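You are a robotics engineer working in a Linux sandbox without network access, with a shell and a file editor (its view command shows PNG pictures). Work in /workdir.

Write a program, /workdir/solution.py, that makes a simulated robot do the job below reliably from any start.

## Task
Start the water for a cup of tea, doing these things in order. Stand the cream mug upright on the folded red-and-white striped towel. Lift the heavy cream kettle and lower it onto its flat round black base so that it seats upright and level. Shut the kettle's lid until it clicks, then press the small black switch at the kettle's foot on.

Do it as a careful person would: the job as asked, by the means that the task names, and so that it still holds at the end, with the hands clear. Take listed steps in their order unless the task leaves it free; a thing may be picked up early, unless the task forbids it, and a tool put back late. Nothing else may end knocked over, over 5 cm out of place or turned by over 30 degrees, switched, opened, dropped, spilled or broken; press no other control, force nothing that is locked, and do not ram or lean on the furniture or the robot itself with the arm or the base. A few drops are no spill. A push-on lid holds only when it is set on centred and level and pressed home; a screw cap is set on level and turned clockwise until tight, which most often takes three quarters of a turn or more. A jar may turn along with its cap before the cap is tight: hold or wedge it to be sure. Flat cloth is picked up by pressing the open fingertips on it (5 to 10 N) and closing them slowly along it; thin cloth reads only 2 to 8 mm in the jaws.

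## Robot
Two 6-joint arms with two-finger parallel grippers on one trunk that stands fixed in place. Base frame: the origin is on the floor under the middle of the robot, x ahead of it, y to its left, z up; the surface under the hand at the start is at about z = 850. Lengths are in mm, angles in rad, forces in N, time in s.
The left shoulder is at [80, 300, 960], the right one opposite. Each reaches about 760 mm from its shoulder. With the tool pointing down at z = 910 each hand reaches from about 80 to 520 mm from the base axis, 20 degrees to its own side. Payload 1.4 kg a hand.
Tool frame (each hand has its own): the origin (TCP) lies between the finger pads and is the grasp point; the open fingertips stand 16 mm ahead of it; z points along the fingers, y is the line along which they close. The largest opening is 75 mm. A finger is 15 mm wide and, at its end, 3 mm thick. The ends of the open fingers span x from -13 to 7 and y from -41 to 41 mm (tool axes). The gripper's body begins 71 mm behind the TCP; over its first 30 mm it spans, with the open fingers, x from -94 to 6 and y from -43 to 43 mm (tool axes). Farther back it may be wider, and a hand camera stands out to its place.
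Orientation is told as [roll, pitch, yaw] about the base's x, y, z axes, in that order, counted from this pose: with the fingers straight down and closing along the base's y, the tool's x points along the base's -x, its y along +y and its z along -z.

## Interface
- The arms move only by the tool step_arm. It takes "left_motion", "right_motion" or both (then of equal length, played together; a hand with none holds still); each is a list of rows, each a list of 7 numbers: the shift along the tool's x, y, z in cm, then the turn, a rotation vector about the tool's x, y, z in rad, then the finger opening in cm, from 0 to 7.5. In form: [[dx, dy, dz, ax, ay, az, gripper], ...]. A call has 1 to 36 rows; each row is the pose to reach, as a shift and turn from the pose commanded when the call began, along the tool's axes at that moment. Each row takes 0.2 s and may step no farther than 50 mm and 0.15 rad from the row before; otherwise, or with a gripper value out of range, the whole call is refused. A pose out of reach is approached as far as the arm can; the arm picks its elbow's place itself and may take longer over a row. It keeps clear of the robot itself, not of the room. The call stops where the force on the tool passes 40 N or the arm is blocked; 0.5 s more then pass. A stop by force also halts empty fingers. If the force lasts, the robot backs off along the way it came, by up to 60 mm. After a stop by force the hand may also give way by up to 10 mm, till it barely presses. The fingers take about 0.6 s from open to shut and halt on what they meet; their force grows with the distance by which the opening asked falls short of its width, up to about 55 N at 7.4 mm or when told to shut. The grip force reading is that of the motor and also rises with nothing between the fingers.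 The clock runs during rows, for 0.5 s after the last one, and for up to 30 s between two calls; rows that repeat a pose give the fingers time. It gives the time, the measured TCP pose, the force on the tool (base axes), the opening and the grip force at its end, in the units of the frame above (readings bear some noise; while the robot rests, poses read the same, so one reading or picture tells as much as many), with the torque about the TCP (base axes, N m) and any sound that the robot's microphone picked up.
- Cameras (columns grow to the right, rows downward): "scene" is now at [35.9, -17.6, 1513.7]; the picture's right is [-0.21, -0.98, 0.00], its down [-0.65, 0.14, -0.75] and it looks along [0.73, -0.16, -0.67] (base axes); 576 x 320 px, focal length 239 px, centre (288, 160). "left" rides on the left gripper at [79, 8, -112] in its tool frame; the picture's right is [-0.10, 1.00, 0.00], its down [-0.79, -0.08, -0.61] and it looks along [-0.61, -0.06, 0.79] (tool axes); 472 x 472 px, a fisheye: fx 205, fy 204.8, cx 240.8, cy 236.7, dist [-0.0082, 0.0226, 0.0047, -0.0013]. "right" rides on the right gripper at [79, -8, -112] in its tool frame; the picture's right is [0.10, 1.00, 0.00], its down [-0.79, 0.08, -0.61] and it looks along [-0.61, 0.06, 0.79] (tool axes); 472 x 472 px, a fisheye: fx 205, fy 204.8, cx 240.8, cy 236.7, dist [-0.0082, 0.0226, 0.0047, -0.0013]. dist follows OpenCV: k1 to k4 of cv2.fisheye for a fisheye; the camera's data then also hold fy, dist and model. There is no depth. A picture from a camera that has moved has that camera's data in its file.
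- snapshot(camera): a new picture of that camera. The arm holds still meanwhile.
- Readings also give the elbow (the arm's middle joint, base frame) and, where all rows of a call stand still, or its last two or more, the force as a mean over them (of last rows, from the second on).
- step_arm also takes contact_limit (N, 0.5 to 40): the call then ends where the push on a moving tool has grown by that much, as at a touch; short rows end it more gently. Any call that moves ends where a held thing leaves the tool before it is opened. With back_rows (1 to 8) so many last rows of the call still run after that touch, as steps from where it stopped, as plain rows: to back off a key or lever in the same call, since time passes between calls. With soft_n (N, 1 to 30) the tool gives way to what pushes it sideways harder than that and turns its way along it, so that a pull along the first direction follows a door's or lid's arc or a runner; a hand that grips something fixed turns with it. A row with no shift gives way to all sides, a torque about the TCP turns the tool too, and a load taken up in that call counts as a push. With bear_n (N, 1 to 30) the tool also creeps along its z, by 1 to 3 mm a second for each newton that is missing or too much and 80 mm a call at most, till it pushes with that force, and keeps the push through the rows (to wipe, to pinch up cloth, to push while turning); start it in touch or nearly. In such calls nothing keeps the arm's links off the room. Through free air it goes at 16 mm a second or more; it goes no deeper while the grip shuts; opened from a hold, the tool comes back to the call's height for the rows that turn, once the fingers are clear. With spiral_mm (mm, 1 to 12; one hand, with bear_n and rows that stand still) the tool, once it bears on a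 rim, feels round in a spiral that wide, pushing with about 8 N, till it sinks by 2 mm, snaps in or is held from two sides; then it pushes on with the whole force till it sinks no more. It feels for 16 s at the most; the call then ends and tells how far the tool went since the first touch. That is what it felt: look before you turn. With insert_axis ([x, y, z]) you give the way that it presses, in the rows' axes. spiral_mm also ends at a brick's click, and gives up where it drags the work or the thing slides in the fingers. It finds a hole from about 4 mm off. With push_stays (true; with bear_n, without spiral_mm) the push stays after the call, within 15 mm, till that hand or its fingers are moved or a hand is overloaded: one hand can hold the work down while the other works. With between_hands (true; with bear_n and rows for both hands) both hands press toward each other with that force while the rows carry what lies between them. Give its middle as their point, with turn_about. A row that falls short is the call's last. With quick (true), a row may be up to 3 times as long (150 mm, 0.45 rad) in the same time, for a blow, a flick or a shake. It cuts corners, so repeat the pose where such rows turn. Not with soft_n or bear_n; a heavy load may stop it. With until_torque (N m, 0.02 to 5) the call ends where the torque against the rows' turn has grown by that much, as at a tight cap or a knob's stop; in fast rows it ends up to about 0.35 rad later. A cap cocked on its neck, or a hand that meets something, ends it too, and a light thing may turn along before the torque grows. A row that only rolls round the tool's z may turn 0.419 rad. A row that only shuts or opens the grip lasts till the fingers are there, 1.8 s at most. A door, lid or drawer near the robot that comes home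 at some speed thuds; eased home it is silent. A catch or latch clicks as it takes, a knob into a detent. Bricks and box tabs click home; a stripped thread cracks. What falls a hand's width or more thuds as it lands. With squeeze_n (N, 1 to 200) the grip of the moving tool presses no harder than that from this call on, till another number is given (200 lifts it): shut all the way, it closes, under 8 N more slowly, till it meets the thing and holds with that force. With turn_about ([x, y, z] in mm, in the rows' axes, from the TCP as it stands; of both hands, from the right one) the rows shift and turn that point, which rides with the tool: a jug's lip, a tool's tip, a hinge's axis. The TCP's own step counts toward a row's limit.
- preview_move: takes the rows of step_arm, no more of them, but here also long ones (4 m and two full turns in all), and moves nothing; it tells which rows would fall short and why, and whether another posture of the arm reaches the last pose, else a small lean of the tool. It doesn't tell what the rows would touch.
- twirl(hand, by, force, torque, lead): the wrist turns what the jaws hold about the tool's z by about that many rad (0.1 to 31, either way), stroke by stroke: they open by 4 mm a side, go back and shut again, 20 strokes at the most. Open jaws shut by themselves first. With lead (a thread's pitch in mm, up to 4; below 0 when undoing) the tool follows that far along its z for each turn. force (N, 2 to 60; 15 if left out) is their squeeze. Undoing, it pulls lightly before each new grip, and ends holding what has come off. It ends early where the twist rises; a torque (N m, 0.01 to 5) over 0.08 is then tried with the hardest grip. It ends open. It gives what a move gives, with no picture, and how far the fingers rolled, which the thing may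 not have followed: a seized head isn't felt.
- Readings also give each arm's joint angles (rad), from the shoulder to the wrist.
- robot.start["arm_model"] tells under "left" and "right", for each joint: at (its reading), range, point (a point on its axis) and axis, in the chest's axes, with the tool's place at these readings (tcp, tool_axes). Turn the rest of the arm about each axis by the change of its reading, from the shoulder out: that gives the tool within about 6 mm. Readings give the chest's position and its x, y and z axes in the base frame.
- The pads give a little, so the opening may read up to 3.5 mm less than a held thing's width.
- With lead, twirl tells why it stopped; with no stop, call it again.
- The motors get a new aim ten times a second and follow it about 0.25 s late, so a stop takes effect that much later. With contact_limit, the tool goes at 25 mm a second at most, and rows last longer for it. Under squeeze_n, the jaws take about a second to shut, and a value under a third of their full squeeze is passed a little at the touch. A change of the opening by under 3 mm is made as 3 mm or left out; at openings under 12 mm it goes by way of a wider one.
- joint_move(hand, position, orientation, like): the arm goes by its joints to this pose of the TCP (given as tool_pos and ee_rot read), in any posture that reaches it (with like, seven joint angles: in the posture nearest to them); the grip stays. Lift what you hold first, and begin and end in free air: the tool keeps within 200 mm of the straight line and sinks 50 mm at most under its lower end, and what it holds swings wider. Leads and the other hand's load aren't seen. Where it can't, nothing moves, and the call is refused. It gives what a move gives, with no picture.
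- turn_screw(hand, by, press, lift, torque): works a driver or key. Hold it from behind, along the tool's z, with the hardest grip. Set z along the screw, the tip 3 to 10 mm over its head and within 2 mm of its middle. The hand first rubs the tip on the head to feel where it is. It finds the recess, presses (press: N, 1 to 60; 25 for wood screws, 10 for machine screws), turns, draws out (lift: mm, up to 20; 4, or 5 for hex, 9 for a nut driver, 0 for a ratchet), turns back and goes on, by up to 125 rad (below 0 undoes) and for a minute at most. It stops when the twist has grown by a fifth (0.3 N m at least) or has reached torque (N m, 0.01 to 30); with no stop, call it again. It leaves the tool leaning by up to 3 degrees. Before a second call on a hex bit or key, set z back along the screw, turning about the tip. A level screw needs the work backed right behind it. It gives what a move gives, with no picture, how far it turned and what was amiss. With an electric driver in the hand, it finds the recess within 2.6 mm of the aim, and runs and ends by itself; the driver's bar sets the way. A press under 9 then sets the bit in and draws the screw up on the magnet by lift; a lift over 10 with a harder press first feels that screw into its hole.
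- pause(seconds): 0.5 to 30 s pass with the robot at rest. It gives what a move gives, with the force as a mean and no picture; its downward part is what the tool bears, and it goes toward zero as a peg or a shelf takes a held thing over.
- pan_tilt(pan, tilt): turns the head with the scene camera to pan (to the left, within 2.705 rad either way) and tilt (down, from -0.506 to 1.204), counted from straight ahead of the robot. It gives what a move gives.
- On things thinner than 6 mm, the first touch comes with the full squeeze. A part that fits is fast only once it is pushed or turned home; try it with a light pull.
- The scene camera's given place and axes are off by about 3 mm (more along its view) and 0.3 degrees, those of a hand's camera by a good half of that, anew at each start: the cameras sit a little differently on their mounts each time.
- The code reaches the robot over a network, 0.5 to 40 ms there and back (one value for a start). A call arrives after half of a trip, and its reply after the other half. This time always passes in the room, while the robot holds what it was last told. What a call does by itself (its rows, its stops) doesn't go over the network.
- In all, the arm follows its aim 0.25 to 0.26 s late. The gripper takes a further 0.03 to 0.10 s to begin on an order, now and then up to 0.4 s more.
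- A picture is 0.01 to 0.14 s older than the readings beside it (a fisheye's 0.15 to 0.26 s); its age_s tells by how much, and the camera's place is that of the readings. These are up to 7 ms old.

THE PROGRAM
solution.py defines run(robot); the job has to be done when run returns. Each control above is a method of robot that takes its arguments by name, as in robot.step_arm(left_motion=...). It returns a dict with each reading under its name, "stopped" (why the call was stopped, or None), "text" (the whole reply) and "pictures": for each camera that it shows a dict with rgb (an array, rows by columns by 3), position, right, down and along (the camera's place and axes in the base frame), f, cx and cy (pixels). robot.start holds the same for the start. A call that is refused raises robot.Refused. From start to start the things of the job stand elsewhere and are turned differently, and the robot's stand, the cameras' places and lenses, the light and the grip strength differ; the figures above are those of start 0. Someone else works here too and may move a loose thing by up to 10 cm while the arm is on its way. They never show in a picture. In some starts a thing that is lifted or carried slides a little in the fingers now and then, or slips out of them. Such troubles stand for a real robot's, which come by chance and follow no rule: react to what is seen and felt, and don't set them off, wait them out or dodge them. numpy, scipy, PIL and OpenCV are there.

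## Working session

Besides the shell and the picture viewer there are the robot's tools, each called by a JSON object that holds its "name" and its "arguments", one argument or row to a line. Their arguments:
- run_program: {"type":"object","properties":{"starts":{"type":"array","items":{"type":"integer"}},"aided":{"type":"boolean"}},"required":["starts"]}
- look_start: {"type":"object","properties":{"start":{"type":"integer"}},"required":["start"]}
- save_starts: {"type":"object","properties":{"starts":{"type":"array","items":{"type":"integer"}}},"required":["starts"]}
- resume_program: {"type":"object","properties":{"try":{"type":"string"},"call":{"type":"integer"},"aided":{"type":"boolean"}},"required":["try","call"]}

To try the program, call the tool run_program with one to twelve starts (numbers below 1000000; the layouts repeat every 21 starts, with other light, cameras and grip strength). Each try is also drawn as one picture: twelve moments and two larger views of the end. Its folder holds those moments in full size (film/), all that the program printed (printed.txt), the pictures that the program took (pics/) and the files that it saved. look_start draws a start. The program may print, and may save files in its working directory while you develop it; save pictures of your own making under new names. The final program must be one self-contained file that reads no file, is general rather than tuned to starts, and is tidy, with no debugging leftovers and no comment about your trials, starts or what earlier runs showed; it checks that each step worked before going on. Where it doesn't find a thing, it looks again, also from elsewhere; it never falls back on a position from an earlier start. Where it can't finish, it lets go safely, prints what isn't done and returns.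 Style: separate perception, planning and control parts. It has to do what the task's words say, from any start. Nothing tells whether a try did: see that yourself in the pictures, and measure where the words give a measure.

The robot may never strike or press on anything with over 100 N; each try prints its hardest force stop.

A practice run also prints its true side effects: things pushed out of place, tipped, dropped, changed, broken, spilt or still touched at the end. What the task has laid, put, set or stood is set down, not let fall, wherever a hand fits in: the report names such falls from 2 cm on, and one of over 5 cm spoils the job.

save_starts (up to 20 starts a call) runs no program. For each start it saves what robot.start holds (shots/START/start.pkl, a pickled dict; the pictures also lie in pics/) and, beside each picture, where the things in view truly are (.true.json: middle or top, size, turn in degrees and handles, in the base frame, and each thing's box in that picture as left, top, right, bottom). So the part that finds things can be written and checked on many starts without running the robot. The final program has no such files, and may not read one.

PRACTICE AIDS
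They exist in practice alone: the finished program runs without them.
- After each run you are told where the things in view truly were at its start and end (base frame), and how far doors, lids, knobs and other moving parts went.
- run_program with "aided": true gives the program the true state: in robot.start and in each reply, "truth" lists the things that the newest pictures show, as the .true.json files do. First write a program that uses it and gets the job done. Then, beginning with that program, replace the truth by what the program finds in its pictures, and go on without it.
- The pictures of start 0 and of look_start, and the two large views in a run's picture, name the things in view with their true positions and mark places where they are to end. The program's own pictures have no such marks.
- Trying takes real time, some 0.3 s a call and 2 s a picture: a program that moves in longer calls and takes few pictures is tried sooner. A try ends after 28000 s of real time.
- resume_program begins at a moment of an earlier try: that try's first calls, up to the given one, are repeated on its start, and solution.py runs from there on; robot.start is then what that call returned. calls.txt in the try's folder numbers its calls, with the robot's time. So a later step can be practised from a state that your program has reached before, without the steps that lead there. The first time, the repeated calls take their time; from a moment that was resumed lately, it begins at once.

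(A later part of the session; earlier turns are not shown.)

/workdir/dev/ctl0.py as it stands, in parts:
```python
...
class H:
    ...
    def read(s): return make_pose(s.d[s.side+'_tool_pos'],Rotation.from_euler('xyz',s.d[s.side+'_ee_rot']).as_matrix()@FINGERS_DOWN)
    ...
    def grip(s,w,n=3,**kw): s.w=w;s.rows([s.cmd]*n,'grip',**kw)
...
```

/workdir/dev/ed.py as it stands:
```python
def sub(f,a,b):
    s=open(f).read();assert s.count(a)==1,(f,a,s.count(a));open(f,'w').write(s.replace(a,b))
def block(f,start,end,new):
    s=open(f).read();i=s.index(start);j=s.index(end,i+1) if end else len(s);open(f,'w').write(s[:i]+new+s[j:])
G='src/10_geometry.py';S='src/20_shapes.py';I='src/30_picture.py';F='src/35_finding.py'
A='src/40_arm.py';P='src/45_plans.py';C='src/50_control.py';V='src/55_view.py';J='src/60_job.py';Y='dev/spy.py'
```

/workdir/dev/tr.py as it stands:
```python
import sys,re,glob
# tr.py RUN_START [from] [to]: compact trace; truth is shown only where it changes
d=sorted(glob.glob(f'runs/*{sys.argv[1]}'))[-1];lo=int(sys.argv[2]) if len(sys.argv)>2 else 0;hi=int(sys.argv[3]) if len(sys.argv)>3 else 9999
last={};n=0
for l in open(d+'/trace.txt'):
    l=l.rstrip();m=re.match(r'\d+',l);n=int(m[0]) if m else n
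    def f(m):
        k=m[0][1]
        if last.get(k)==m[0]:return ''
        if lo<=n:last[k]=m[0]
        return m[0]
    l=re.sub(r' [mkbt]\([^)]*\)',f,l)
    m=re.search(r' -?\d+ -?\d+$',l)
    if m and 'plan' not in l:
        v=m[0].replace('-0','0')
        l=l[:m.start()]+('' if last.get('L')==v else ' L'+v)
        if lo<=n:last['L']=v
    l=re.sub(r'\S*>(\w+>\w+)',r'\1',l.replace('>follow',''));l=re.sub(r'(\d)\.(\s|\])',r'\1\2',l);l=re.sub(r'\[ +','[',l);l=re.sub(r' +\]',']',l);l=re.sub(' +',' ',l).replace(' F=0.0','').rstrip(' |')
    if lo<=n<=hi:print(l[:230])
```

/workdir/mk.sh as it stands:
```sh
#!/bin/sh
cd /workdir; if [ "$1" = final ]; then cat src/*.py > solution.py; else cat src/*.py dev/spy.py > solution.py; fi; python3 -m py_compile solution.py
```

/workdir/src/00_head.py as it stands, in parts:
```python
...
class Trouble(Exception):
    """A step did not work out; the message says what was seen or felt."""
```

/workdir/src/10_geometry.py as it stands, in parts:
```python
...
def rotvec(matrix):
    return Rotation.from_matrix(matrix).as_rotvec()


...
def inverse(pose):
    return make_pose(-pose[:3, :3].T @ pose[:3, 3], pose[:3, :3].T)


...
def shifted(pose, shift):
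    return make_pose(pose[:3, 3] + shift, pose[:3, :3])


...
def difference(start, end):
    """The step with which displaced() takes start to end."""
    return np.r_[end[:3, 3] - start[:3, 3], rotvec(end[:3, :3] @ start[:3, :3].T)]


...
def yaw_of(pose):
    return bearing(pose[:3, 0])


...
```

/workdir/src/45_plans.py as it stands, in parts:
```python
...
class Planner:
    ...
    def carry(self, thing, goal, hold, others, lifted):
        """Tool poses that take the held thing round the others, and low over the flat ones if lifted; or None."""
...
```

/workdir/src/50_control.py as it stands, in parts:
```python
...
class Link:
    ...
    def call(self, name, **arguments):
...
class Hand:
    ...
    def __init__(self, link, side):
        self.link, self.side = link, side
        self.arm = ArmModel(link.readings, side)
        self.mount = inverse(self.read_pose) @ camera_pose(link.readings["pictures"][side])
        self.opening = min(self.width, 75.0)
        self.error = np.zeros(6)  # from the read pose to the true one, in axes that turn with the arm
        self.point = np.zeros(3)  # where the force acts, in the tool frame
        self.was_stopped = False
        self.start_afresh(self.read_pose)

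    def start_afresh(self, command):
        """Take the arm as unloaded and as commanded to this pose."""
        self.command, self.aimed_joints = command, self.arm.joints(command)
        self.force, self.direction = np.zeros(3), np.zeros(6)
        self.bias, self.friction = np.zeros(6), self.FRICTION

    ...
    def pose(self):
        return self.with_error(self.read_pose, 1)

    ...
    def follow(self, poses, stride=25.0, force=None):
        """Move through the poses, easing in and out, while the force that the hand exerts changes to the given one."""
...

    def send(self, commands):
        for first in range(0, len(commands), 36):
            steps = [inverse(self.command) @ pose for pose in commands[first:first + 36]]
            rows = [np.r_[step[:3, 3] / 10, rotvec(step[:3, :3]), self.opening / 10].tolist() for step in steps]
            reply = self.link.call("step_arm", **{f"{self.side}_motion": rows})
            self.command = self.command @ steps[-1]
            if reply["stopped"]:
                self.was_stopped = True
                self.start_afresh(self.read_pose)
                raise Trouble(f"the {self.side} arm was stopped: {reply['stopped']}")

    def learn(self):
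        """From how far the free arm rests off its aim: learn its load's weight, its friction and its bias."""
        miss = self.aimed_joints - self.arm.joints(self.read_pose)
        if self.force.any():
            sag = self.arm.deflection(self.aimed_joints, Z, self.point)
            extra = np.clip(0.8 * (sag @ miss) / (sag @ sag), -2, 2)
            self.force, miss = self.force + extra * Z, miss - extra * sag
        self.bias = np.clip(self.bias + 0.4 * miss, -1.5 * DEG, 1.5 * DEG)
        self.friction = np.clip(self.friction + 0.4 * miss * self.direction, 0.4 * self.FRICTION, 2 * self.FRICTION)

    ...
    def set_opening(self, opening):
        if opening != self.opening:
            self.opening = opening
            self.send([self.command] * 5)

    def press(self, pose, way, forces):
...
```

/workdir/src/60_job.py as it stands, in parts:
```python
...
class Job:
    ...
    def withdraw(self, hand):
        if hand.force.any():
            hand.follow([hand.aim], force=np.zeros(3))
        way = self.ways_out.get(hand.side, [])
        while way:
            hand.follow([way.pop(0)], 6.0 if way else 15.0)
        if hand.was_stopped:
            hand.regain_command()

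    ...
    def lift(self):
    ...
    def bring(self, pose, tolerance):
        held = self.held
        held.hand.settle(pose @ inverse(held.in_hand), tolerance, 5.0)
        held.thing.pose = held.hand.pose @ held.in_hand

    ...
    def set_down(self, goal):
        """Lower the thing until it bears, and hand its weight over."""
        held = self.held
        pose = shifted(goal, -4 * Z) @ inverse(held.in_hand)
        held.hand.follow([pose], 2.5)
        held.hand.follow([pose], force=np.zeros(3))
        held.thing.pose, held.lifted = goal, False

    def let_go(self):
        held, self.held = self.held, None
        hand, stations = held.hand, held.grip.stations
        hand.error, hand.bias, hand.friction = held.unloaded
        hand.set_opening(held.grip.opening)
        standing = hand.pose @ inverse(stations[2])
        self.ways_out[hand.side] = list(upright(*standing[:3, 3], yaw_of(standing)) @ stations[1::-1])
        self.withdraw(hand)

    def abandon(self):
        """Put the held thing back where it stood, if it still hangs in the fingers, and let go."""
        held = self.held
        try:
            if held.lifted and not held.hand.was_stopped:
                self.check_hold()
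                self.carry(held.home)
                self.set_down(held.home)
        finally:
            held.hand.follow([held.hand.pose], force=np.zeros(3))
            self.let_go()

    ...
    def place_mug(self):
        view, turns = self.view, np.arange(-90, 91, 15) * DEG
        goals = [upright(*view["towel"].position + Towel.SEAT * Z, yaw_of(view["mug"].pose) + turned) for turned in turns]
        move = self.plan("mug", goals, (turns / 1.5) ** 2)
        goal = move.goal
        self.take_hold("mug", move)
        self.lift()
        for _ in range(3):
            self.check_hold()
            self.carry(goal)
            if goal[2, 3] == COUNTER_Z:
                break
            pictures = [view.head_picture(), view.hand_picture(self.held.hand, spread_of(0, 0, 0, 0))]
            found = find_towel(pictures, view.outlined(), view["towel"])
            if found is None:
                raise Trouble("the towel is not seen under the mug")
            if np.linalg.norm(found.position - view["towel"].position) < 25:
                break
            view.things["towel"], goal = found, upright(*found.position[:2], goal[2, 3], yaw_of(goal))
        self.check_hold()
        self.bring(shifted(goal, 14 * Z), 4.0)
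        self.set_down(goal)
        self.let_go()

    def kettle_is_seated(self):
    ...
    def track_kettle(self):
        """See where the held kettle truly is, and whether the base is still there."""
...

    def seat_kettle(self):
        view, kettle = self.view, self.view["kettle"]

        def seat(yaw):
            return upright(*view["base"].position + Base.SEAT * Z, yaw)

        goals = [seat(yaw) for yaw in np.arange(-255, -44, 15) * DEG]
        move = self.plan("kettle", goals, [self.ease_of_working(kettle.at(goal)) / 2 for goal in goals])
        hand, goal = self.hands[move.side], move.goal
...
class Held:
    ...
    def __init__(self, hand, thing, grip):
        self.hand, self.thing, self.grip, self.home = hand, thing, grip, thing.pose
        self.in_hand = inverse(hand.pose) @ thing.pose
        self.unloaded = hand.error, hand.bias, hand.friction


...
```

{"name": "resume_program", "arguments": {
  "try": "018_start0",
  "call": 27
}}

```text
start 0: the program ran to its end; ended at 54 s after 7 calls; force stops 0; side effects: mug is still touched; picture: runs/022_start0/film.png
truly, at the start (base frame, mm): mug middle [463.0, -151.0, 897.0], turned 106.0 degrees; folded tea towel middle [487.0, 132.0, 858.0], turned -137.0 degrees; kettle middle [669.0, -136.0, 948.0], turned -85.0 degrees; kettle base top [712.0, -389.0, 867.0], turned -175.0 degrees; kettle lid middle [672.0, -157.0, 1106.0], turned to 81.9 degrees (shut 0.0, open 82.0); kettle switch middle [575.0, -167.0, 872.0], turned to -0.0 degrees (shut 0.0, open 14.0); tasting bowl middle [467.0, 381.0, 878.0], turned 5.0 degrees; tasting bowl middle [456.0, 521.0, 878.0], turned 5.0 degrees; wooden spoon middle [540.0, -518.0, 858.0], turned -85.0 degrees; tasting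 counter fifth bay top drawer middle [547.0, 214.0, 706.0], slid to -0.0 (shut 0.0, open 336.0); kettle base middle [712.0, -389.0, 861.0], turned 95.0 degrees; tasting bowl middle [444.0, 660.0, 878.0], turned 5.0 degrees; tasting counter sixth door middle [460.0, -388.0, 461.0], turned to 0.0 degrees (shut 0.0, open 92.0); rice cooker heat dial middle [755.0, 322.0, 902.0], turned to 210.0 degrees (shut 210.0, open 0.0)
truly, at the end (base frame, mm): mug middle [458.0, 124.0, 914.0], turned 127.0 degrees; folded tea towel middle [487.0, 132.0, 858.0], turned -137.0 degrees; kettle middle [669.0, -136.0, 948.0], turned -85.0 degrees; kettle base top [712.0, -389.0, 867.0], turned -175.0 degrees; kettle lid middle [672.0, -157.0, 1106.0], turned to 81.9 degrees (shut 0.0, open 82.0); tasting bowl middle [456.0, 521.0, 878.0], turned 5.0 degrees; tasting counter fifth bay top drawer middle [547.0, 214.0, 706.0], slid to -0.0 (shut 0.0, open 336.0); tasting bowl middle [467.0, 381.0, 878.0], turned 5.0 degrees; tasting bowl middle [444.0, 660.0, 878.0], turned 5.0 degrees; rice cooker heat dial middle [755.0, 322.0, 902.0], turned to 210.0 degrees (shut 210.0, open 0.0); tasting bowl middle [433.0, 800.0, 878.0], turned 5.0 degrees; tasting counter fifth bay middle drawer middle [540.0, 214.0, 501.0], slid to 0.0 (shut 0.0, open 336.0)
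truly, parts that move: kettle lid turns from 0 (shut) to 82 (open) degrees: 81.9 at the start, 81.9 to 81.9 on the way, 81.9 at the end; kettle switch turns from 0 (shut) to 14 (open) degrees: -0 at the start, -0 to -0 on the way, -0 at the end; tasting counter fifth bay top drawer slides from 0 (shut) to 336 (open) mm: -0 at the start, -0 to -0 on the way, -0 at the end; tasting counter sixth door turns from 0 (shut) to 92 (open) degrees: 0 at the start, 0 to 0 on the way, 0 at the end; rice cooker heat dial turns from 210 (shut) to 0 (open) degrees: 210 at the start, 210 to 210 on the way, 210 at the end; tasting counter fifth bay middle drawer slides from 0 (shut) to 336 (open) mm: 0 at the start, 0 to 0 on the way, 0 at the end
['tool_pos: [494.9, 96.3, 954.9]', 'ee_rot: [-0.032, -0.803, 0.578]', 'joint angles: [0.778, 0.735, 0.0, 1.086, 0.534, 1.747, 0.141]']
['tool_pos: [494.9, 96.6, 955.7]', 'ee_rot: [-0.032, -0.806, 0.578]', 'joint angles: [0.778, 0.733, 0.0, 1.084, 0.534, 1.747, 0.141]', "hand out of reach, approached as far as the arm can: row 1 (row 1: the arm can't take that pose from this posture; short by 0.0 mm and 0.052 rad)"]
['tool_pos: [495.7, 97.1, 944.4]', 'ee_rot: [-0.019, -0.84, 0.567]', 'joint angles: [0.777, 0.709, 0.0, 1.19, 0.417, 1.745, 0.141]']
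['tool_pos: [494.5, 97.7, 944.0]', 'ee_rot: [-0.012, -0.84, 0.567]', 'joint angles: [0.778, 0.705, 0.0, 1.197, 0.412, 1.74, 0.143]']
['tool_pos: [494.0, 96.8, 943.3]', 'ee_rot: [-0.009, -0.855, 0.564]', 'joint angles: [0.778, 0.689, 0.0, 1.236, 0.375, 1.74, 0.141]']
['tool_pos: [496.8, 98.9, 939.4]', 'ee_rot: [-0.004, -0.871, 0.557]', 'joint angles: [0.778, 0.695, 0.0, 1.253, 0.335, 1.744, 0.145]']
['tool_pos: [491.5, 93.8, 940.4]', 'ee_rot: [-0.017, -0.827, 0.565]', 'joint angles: [0.778, 0.695, 0.0, 1.222, 0.41, 1.744, 0.145]']
```

```bash
cd /workdir && cat > /tmp/e.py <<'EOF'
exec(open('dev/ed.py').read())
block(C,"    def send(self","    def learn",'''    def send(self, commands):
        for first in range(0, len(commands), 36):
            batch = commands[first:first + 36]
            rows = [np.r_[step[:3, 3] / 10, rotvec(step[:3, :3]), self.opening / 10].tolist()
                    for step in inverse(self.command) @ batch]
            reply = self.link.call("step_arm", **{f"{self.side}_motion": rows})
            self.command = batch[-1]
            if reply["stopped"]:
                self.was_stopped = True
                self.start_afresh(self.read_pose)
                raise Trouble(f"the {self.side} arm was stopped: {reply['stopped']}")
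            self.fell_short |= "out of reach" in reply["text"]

''')
sub(C,"        self.was_stopped = False\n        self.start_afresh(self.read_pose)","        self.was_stopped = self.fell_short = False\n        self.start_afresh(self.read_pose)")
sub(C,"        self.was_stopped = False\n        self.start_afresh(pose)","        self.was_stopped = self.fell_short = False\n        self.start_afresh(pose)")
sub(C,'''        if opening != self.opening:
            self.opening = opening
            self.send([self.command] * 5)
''','''        """The rows creep a little: in rows that only work the fingers, the robot may alter the commanded pose."""
        self.opening = opening
        self.send([shifted(self.command, 0.15 * k * Z) for k in (1, 2, 3, 2, 1, 0)])
''')
sub(J,"        if hand.was_stopped:\n            hand.regain","        if hand.was_stopped or hand.fell_short:\n            hand.regain")
sub(J,"hand, thing, grip, thing.pose\n","hand, thing, grip, thing.pose\n        self.lifted = False\n")
sub(J,'''        hand.set_opening(held.grip.opening)
''','''        hand.follow([hand.pose], force=np.zeros(3))
        hand.set_opening(held.grip.opening)
''')
sub(J,'''            held.hand.follow([held.hand.pose], force=np.zeros(3))
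            self.let_go()''','''            self.let_go()''')
block(J,"        self.lift()\n        self.track_kettle()","        self.set_down(goal)\n        self.let_go()\n        view.track",'''        self.lift()
        self.hover(lambda: shifted(self.held.home, 20 * Z), 12.0, 3 * DEG)
        self.hover(lambda: shifted(seat(yaw_of(goal)), 16 * Z), 2.5, 1.3 * DEG)
        goal = seat(yaw_of(goal))
''')
sub(J,"    def seat_kettle(self):",'''    def hover(self, wanted, reach, lean):
        """Steer the hanging kettle by the pictures until it is level at the wanted pose, which may change."""
        for attempt in range(8):
            self.track_kettle()
            miss, leeway = difference(self.held.thing.pose, wanted()), 1 + attempt / 5
            if max(np.hypot(*miss[:2]) / reach, abs(miss[2]) / 6, np.hypot(*miss[3:5]) / lean) < leeway:
                return
            if np.hypot(*miss[:2]) > 30:
                self.carry(wanted())
            else:
                self.bring(wanted(), 0.7 * min(reach, 6))
        raise Trouble("the kettle doesn't hang where it should")

    def seat_kettle(self):''')
EOF
python3 /tmp/e.py && ./mk.sh
```

```text
(no output)
```

{"name": "run_program", "arguments": {
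  "starts": [0,3],
  "aided": true
}}

```text
start 0: the program ran to its end; ended at 179 s after 112 calls; force stops 0; side effects: none; picture: runs/023_start0/film.png
truly, at the start (base frame, mm): mug middle [463.0, -151.0, 897.0], turned 106.0 degrees; folded tea towel middle [487.0, 132.0, 858.0], turned -137.0 degrees; kettle middle [669.0, -136.0, 948.0], turned -85.0 degrees; kettle base top [712.0, -389.0, 867.0], turned -175.0 degrees; kettle lid middle [672.0, -157.0, 1106.0], turned to 81.9 degrees (shut 0.0, open 82.0); kettle switch middle [575.0, -167.0, 872.0], turned to -0.0 degrees (shut 0.0, open 14.0); tasting bowl middle [467.0, 381.0, 878.0], turned 5.0 degrees; tasting bowl middle [456.0, 521.0, 878.0], turned 5.0 degrees; wooden spoon middle [540.0, -518.0, 858.0], turned -85.0 degrees; tasting counter fifth bay top drawer middle [547.0, 214.0, 706.0], slid to -0.0 (shut 0.0, open 336.0); kettle base middle [712.0, -389.0, 861.0], turned 95.0 degrees; tasting bowl middle [444.0, 660.0, 878.0], turned 5.0 degrees; tasting counter sixth door middle [460.0, -388.0, 461.0], turned to 0.0 degrees (shut 0.0, open 92.0); rice cooker heat dial middle [755.0, 322.0, 902.0], turned to 210.0 degrees (shut 210.0, open 0.0)
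truly, at the end (base frame, mm): mug middle [468.0, 129.0, 914.0], turned 123.0 degrees; folded tea towel middle [487.0, 132.0, 858.0], turned -137.0 degrees; kettle middle [704.0, -422.0, 964.0], turned -105.0 degrees; kettle lid middle [712.0, -396.0, 1065.0], turned to -0.0 degrees (shut 0.0, open 82.0); kettle switch middle [606.0, -420.0, 879.0], turned to 14.0 degrees (shut 0.0, open 14.0); tasting bowl middle [456.0, 521.0, 878.0], turned 5.0 degrees; tasting bowl middle [467.0, 381.0, 878.0], turned 5.0 degrees; tasting bowl middle [444.0, 660.0, 878.0], turned 5.0 degrees; wooden spoon middle [540.0, -518.0, 858.0], turned -85.0 degrees; tasting bowl middle [433.0, 800.0, 878.0], turned 5.0 degrees
truly, parts that move: kettle lid turns from 0 (shut) to 82 (open) degrees: 81.9 at the start, -0 to 81.9 on the way, -0 at the end; kettle switch turns from 0 (shut) to 14 (open) degrees: -0 at the start, -0 to 14 on the way, 14 at the end; tasting counter fifth bay top drawer slides from 0 (shut) to 336 (open) mm: -0 at the start, -0 to -0 on the way, -0 at the end; tasting counter sixth door turns from 0 (shut) to 92 (open) degrees: 0 at the start, 0 to 0 on the way, 0 at the end; rice cooker heat dial turns from 210 (shut) to 0 (open) degrees: 210 at the start, 210 to 210 on the way, 210 at the end; blender speed dial turns from 0 (shut) to 120 (open) degrees: 0 at the start, 0 to 0 on the way, 0 at the end
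Done: the mug stands on the towel; the kettle sits on its base; the lid is shut; the switch is on.
cpu 12s

start 3: the program ran to its end; ended at 309 s after 173 calls; force stops 0; side effects: none; picture: runs/023_start3/film.png
truly, at the start (base frame, mm): mug middle [461.0, -155.0, 897.0], turned -117.0 degrees; folded tea towel middle [622.0, 268.0, 858.0], turned 53.0 degrees; kettle middle [677.0, 8.0, 948.0], turned -176.0 degrees; kettle base top [682.0, -352.0, 867.0], turned -108.0 degrees; kettle lid middle [656.0, 6.0, 1106.0], turned to 81.9 degrees (shut 0.0, open 82.0); kettle switch middle [648.0, 103.0, 872.0], turned to -0.0 degrees (shut 0.0, open 14.0); tasting bowl middle [573.0, 510.0, 878.0], turned -6.0 degrees; kettle base middle [682.0, -352.0, 861.0], turned 162.0 degrees; wooden spoon middle [468.0, -572.0, 858.0], turned -96.0 degrees; tasting counter fifth bay top drawer middle [605.0, 147.0, 706.0], slid to -0.0 (shut 0.0, open 336.0); tasting bowl middle [587.0, 649.0, 878.0], turned -6.0 degrees; rice cooker heat dial middle [829.0, 217.0, 902.0], turned to 210.0 degrees (shut 210.0, open 0.0); tasting counter sixth door middle [413.0, -430.0, 461.0], turned to 0.0 degrees (shut 0.0, open 92.0)
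truly, at the end (base frame, mm): mug middle [617.0, 251.0, 914.0], turned -66.0 degrees; folded tea towel middle [622.0, 268.0, 858.0], turned 53.0 degrees; kettle middle [664.0, -380.0, 964.0], turned -120.0 degrees; kettle lid middle [678.0, -356.0, 1065.0], turned to -0.0 degrees (shut 0.0, open 82.0); kettle switch middle [569.0, -353.0, 879.0], turned to 14.0 degrees (shut 0.0, open 14.0); wooden spoon middle [468.0, -572.0, 858.0], turned -96.0 degrees; tasting bowl middle [573.0, 510.0, 878.0], turned -6.0 degrees; tasting bowl middle [587.0, 649.0, 878.0], turned -6.0 degrees
truly, parts that move: kettle lid turns from 0 (shut) to 82 (open) degrees: 81.9 at the start, -0 to 82 on the way, -0 at the end; kettle switch turns from 0 (shut) to 14 (open) degrees: -0 at the start, -0 to 14 on the way, 14 at the end; tasting counter fifth bay top drawer slides from 0 (shut) to 336 (open) mm: -0 at the start, -0 to -0 on the way, -0 at the end; rice cooker heat dial turns from 210 (shut) to 0 (open) degrees: 210 at the start, 210 to 210 on the way, 210 at the end; tasting counter sixth door turns from 0 (shut) to 92 (open) degrees: 0 at the start, 0 to 0 on the way, 0 at the end; blender speed dial turns from 0 (shut) to 120 (open) degrees: 0 at the start, 0 to 0 on the way, 0 at the end
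Trouble before the mug stands on the towel: the left hand's camera doesn't show the mug where it was.
Done: the mug stands on the towel; the kettle sits on its base; the lid is shut; the switch is on.
cpu 21s
```

```bash
cd /workdir && python3 dev/tr.py _start3 78 175 | cut -c1-190
```

```text
78 inhand True kettle(712,16,851 y-176 t0.3) slide [-0.9 0.4 0.9][0 -0.3 1] k69/78 | m(609,268,867 y-66 t0) k(707,11,850 y-175 t0) b(682,-352) t(622,268) L 82 0
79 144s r5 seat_kettle>slide p=[603 1 933] off=[0.9 -0.4 1.7][-0.3 -0.1 -0] F=3.5 w=20.5
80 152s r36 seat_kettle>slide p=[605 -78 939] off=[-38.1 15.9 8.3][0.6 -2.4 -52.2] F=3.5 w=20.5 k(668,7,850 y-130 t0)
81 160s r36 seat_kettle>slide p=[651 -104 937] off=[7.1 -10.5 5.8][-0.7 -0.6 -2.5] F=3.5 w=20.1 k(653,-2,850 y-95 t0)
82 160s r2 seat_kettle>slide p=[651 -104 936] off=[7.1 -10.4 5.7][-0.6 -0.6 -2.4] F=3.5 w=20.1
83 162s r5 seat_kettle>slide p=[650 -103 937] off=[13.3 -19.3 6][-0.8 -0.7 -4.2] F=3.5 w=20.1
84 164s r8 seat_kettle>slide p=[651 -106 936] off=[0.9 -3.5 -0.7][-0.1 0.2 -0.4] w=20.1
85 inhand False kettle(630,-2,853 y-80 t5.0) slide [7.5 -1 -0.2][-0.6 5.1 -1.6] k37/84
86 165s r2 seat_kettle>let_go p=[651 -108 936] off=[0.2 -1.5 -0.1][0.1 -0.1 -0.5] w=20.1
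87 168s r6 let_go>set_opening p=[648 -109 935] off=[-2.7 -2.4 -1.4][-0.2 0.8 -0.3] w=48.4
88 172s r16 let_go>withdraw p=[621 -189 923] off=[-1.4 -1.5 -6.7][-0 0.4 -0.2] w=48.4
89 174s r8 let_go>withdraw p=[592 -273 974] off=[-0.7 -0.5 -1][-0.3 0.4 0] w=48.4
90 180s r29 rest>travel p=[274 -516 1071] off=[2.2 -3.7 1.3][-0.7 -0.6 0.1] w=48.4
91 survey base(682,-349,850 y0 t0.0) towel(618,264,850 y52 t0.0) mug(612,269,867 y-66 t0.0) kettle(655,1,850 y-95 t0.0) b62/62 m59/68 k158/161
 plan kettle right lift tilt 70 phi -78 goal [682 -349 867] -120
92 187s l23 watch>travel p=[357 330 1073] off=[-3.6 -0.9 -6.8][-0.6 1.6 0.4] w=75.0
93 align left True err [-0.1 13.1 0.7][3.2 -4.3 -0.9] kettle(655,-0,850 y-96 t0.0) b53/54 m51/56 k147/155
94 192s r21 approach>travel p=[491 -140 976] off=[-0.8 -0.3 -1.6][0.2 -0.1 -0.3] w=48.4
95 align right True err [6.1 0.3 -8.9][-1.7 1.8 -1.4] kettle(656,2,850 y-96 t0.0) b62/62 m36/66 k105/135
96 196s r12 approach>settle p=[583 -130 932] off=[0.5 -1.5 -1.3][0.4 -0.3 -0.2] w=48.4
97 align right True err [7.6 6.4 -8.3][-1.6 2.2 -2.8] kettle(660,2,850 y-98 t0.0) b31/40 m19/39 k79/99
98 197s r2 take_hold>settle p=[584 -128 934] off=[1 -1.9 0.8][0.1 -0.4 -0.3] w=48.4
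99 200s r15 take_hold>settle p=[660 -121 933] off=[-2.4 -1.5 0.4][0 0.2 0.2] w=48.4 k(654,-2,850 y-93 t0)
100 align right True err [4.8 5.3 -9.2][-1.7 2.3 -3.3] kettle(661,3,850 y-97 t0.0) b17/27 k55/67
101 202s r3 take_hold>settle p=[663 -121 934] off=[-2.3 -1.9 0.6][-0 0.4 -0.1] w=48.4 k(656,-2,850 y-92 t0)
102 203s r2 take_hold>settle p=[667 -118 935] off=[1.1 1.3 1.6][0 -0.6 -0] w=48.4 k(658,-2,850 y-91 t0)
103 205s r6 take_hold>set_opening p=[668 -120 935] off=[1.9 -0.2 2][-2.8 -0.9 0.7] w=21.4 k(657,-2,850 y-90 t0)
104 inhand True kettle(665,4,850 y-94 t0.4) slide [4 1.1 0.3][-0.1 -0.3 2.6] k47/57
105 208s r13 seat_kettle>lift p=[669 -118 942] off=[1.5 1.4 6.5][0.3 -1.1 0.1] F=11.2 w=21.4 k(658,-2,850 y-90 t0)
106 210s r10 seat_kettle>lift p=[671 -118 955] off=[2.6 1.4 -6.9][0.9 -0.2 -0.2] F=14.0 w=21.4 k(659,-0,858 y-90 t2)
107 211s r2 bring>settle p=[669 -120 963] off=[0.8 0.1 0.8][0.7 -0.3 -0.4] F=13.4 w=21.4 k(658,-4,866 y-90 t1)
108 inhand True kettle(667,5,880 y-95 t0.7) slide [-0.7 -0.1 -0][-0 0.3 0] k48/57
110 track (True, True) kettle(659,0,868 y-91 t1.7) base(682,-349,850 y0 t0.0) b18/21 m59/68 k119/126 ; b34/36 m53/56 k104/112
111 inhand True kettle(660,0,868 y-91 t1.3) slide [0.6 0.2 0.1][0 -0.3 -0] k52/57
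113 track (True, True) kettle(659,0,867 y-91 t1.8) base(681,-349,850 y0 t0.0) b18/21 m59/68 k120/128 ; b31/34 m51/56 k105/112
114 219s r31 hover>carry p=[629 -460 968] off=[-1.2 1.2 -4.3][0.4 0.3 -0.1] F=13.4 w=21.4 k(677,-346,887 y-120 t0)
115 220s r2 bring>settle p=[630 -460 972] off=[-0.1 0.8 -0.4][0.4 -0 -0.1] F=13.4 w=21.4 k(678,-346,889 y-120 t0)
116 inhand True kettle(680,-347,888 y-120 t0.8) slide [-1.2 0 -0.4][0.1 0.7 0.2] k40/57
118 track (True, True) kettle(680,-342,889 y-120 t0.6) base(682,-349,850 y0 t0.0) b40/42 m58/68 k95/129 ; b45/47 m54/56 k77/94
119 222s r3 bring>settle p=[631 -461 968] off=[0.7 -0.1 0.7][0.5 -0.5 -0.4] F=13.4 w=21.7 k(682,-353,886 y-120 t1)
120 223s r2 bring>settle p=[631 -462 965] off=[-0.1 -0.5 -2.1][0.1 0.2 0.1] F=13.1 w=21.7 k(681,-353,883 y-120 t0)
121 224s r2 bring>settle p=[630 -462 968] off=[-0.5 -0.5 0.3][-0.1 0.1 -0.2] F=13.1 w=21.7 k(680,-354,883 y-120 t0)
122 inhand True kettle(683,-349,884 y-120 t0.5) slide [0.9 0.7 0.6][0.4 -0.5 -0.2] k38/57 | k(680,-354,884 y-120 t0)
124 track (True, True) kettle(682,-351,882 y-120 t0.5) base(682,-349,850 y0 t0.0) b41/43 m58/68 k96/129 ; b44/44 m54/56 k69/96
125 226s r9 seat_kettle>set_down p=[631 -462 948] off=[0.2 -0 -0.4][0.1 0.2 -0.1] F=13.1 w=21.7 k(680,-354,866 y-120 t0)
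126 230s r15 seat_kettle>set_down p=[628 -464 940] off=[-2.5 -2.2 -7.6][-0.7 1.3 -0.3] w=21.4 k(680,-353,866 y-120 t0)
127 231s r2 seat_kettle>let_go p=[629 -463 951] off=[0.1 0.2 -0.7][-0.1 0.1 -0.1] w=21.4
128 233s r6 let_go>set_opening p=[628 -463 945] off=[-1.3 0.2 -7.3][-0 0.8 -0.2] w=48.4
129 237s r15 let_go>withdraw p=[554 -438 936] off=[0.5 -1.2 -0.2][0 -0.2 0.2] w=48.4
130 239s r8 let_go>withdraw p=[471 -401 982] off=[-0.4 -0.6 0.7][0 -0.2 -0.1] w=48.4
132 track (True, True) kettle(682,-350,864 y-120 t0.2) base(682,-349,850 y0 t0.0) b37/41 m59/68 k135/142 ; b42/43 m54/56 k91/117
133 245s l23 rest>travel p=[272 512 1076] off=[-0.3 -0.2 5.7][0.6 -0.8 -0.1] w=75.0
134 248s r12 rest>travel p=[273 -514 1073] off=[1.3 -1.8 3.1][-0.6 -0.5 0.3] w=48.4
135 survey base(682,-349,850 y0 t0.0) towel(618,264,850 y52 t0.0) mug(612,269,867 y-66 t0.0) kettle(682,-350,867 y-120 t0.0) b38/43 m59/68 k142/161
136 251s r12 approach>travel p=[507 -411 1131] off=[1 -2 -2.2][-0.1 0.2 -0.1] w=0.0
137 align right True err [2.6 7 -8.5][-0.4 2.1 -2.2] kettle(681,-350,867 y-121 t0.0) b20/21 k106/138
138 254s r11 shut_lid>settle p=[597 -415 1131] off=[2.3 -0.5 -2.1][-0.1 -0.2 -0.1] w=0.0
139 258s r16 shut_lid p=[648 -330 1094] off=[1.4 -1.9 -4.2][-0.1 -0.2 0.2] w=0.0 L 3 0
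140 259s r2 shut_lid>settle p=[652 -324 1090] off=[2.2 -0.5 -2.6][-0.2 -0.4 0.1] w=0.0
141 260s r2 shut_lid>settle p=[650 -323 1089] off=[0.8 0.5 -3.2][0.3 0.2 -0.2] w=0.0
142 260s r2 shut_lid>settle p=[650 -322 1091] off=[0.7 1 -1.1][-0 0.2 0] w=0.0
143 262s r4 shut_lid>press p=[653 -324 1087] off=[2.9 -0.9 8.9][-0.2 -1.8 0.3] F=-2.0 w=0.0
144 263s r4 shut_lid>press p=[652 -323 1084] off=[1.9 0.6 5.7][0.1 -1 0.2] F=-4.5 w=0.0 L 2 0
145 264s r4 shut_lid>press p=[651 -322 1083] off=[1.8 1 4.1][-0.2 -0.8 0.2] F=-7.0 w=0.0
146 266s r4 shut_lid>press p=[650 -323 1080] off=[0.7 -0.2 1.2][0.1 -0.4 -0] F=-9.5 w=0.0
147 267s r4 shut_lid>press p=[650 -324 1078] off=[0.4 -0.3 -0.3][-0.1 0 0.2] F=-12.0 w=0.0
148 268s r4 shut_lid>press p=[645 -320 1075] off=[-4.3 3.7 -3.8][0.4 1.3 0.5] F=-14.5 w=0.0 heard: click L 0 0
149 272s r16 shut_lid>press p=[654 -323 1084] off=[4.2 0.1 5.6][-0.2 -1.1 0.2] w=0.0
150 274s r7 shut_lid>withdraw p=[651 -324 1112] off=[1.2 -0.9 -1.6][-0.1 -0 -0] w=0.0
151 277s r13 shut_lid>withdraw p=[506 -405 1138] off=[1.2 0.7 4.1][-0.1 -0.6 0.1] w=0.0
152 280s r12 rest>travel p=[273 -512 1071] off=[0.5 0.3 1.5][-0.4 -0.2 -0.1] w=0.0
153 survey base(682,-349,850 y0 t0.0) towel(618,264,850 y52 t0.0) mug(612,269,867 y-66 t0.0) kettle(681,-350,867 y-121 t0.0) b38/42 m59/68 k140/161
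154 284s r14 approach>travel p=[502 -341 1013] off=[-0.1 0.9 -2.2][0.4 0.5 0] w=0.0
155 align right True err [0.1 7.7 -9.1][-1.1 1 -2] kettle(680,-350,867 y-121 t0.0) b39/40 k106/127
156 287s r11 approach>settle p=[558 -348 939] off=[-1.9 -0.4 -2][0 0.5 0.1] w=0.0
157 align right True err [1.2 9.2 -8.4][-1 1.2 -1.7] kettle(679,-350,867 y-120 t0.0) b39/42 k80/95
158 289s r4 approach>settle p=[559 -348 917] off=[-0.6 0.7 -1][-0.1 0.4 0.2] w=0.0
159 align right True err [1.3 9.8 -8.9][-1 0.9 -1.6] kettle(679,-350,867 y-120 t0.0) b40/42 k65/86
160 290s r2 switch_on>settle p=[558 -350 916] off=[-1 -0.2 -1.6][0.2 0.2 0.2] w=0.0
161 292s r6 switch_on>press p=[567 -351 904] off=[6.7 -1.2 8.1][-0.3 -1.9 0.2] F=-1.0 w=0.0
162 293s r3 switch_on>press p=[567 -350 903] off=[6.5 -0.4 7.5][-0.3 -2 -0] F=-2.0 w=0.0
163 294s r3 switch_on>press p=[566 -351 903] off=[5.9 -1.2 7][-0.4 -1.8 0.4] F=-3.0 w=0.0
164 295s r3 switch_on>press p=[566 -350 902] off=[5.6 -0.5 6.4][-0.5 -1.4 -0] F=-4.0 w=0.0 L 0 1
165 296s r3 switch_on>press p=[565 -351 902] off=[5.4 -1.6 6.3][-0.3 -1.6 0] F=-5.0 w=0.0
166 297s r3 switch_on>press p=[565 -349 902] off=[5.3 0.3 5.7][-0.2 -1.5 0.3] F=-6.0 w=0.0
167 298s r3 switch_on>press p=[559 -349 892] off=[-1.2 0.3 -3.9][-0 0.7 -0.1] F=-7.0 w=0.0 heard: click L 0 14
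168 301s r9 switch_on>press p=[560 -349 896] off=[-0 0.8 -0.4][0.1 -0 0.1] w=0.0
169 303s r9 switch_on>withdraw p=[559 -350 941] off=[-0.1 -1.2 0][-0.1 0.1 -0.3] w=0.0
170 305s r8 switch_on>withdraw p=[500 -345 1018] off=[-0 -0.7 2.4][-0.2 -0.3 0.2] w=0.0
171 align right True err [-0.2 9.8 -8.8][-0.9 1.3 -1.5] kettle(679,-350,867 y-121 t0.0) b39/40 k111/133
172 309s r13 rest>travel p=[270 -513 1073] off=[-2 -0.6 3][-0.6 0.1 -0] w=0.0
173 survey base(682,-349,850 y0 t0.0) towel(618,264,850 y52 t0.0) mug(612,269,867 y-66 t0.0) kettle(679,-350,867 y-121 t0.0) b40/41 m61/68 k145/161
## Done: the mug stands on the towel; the kettle sits on its base; the lid is shut; the switch is on.
```

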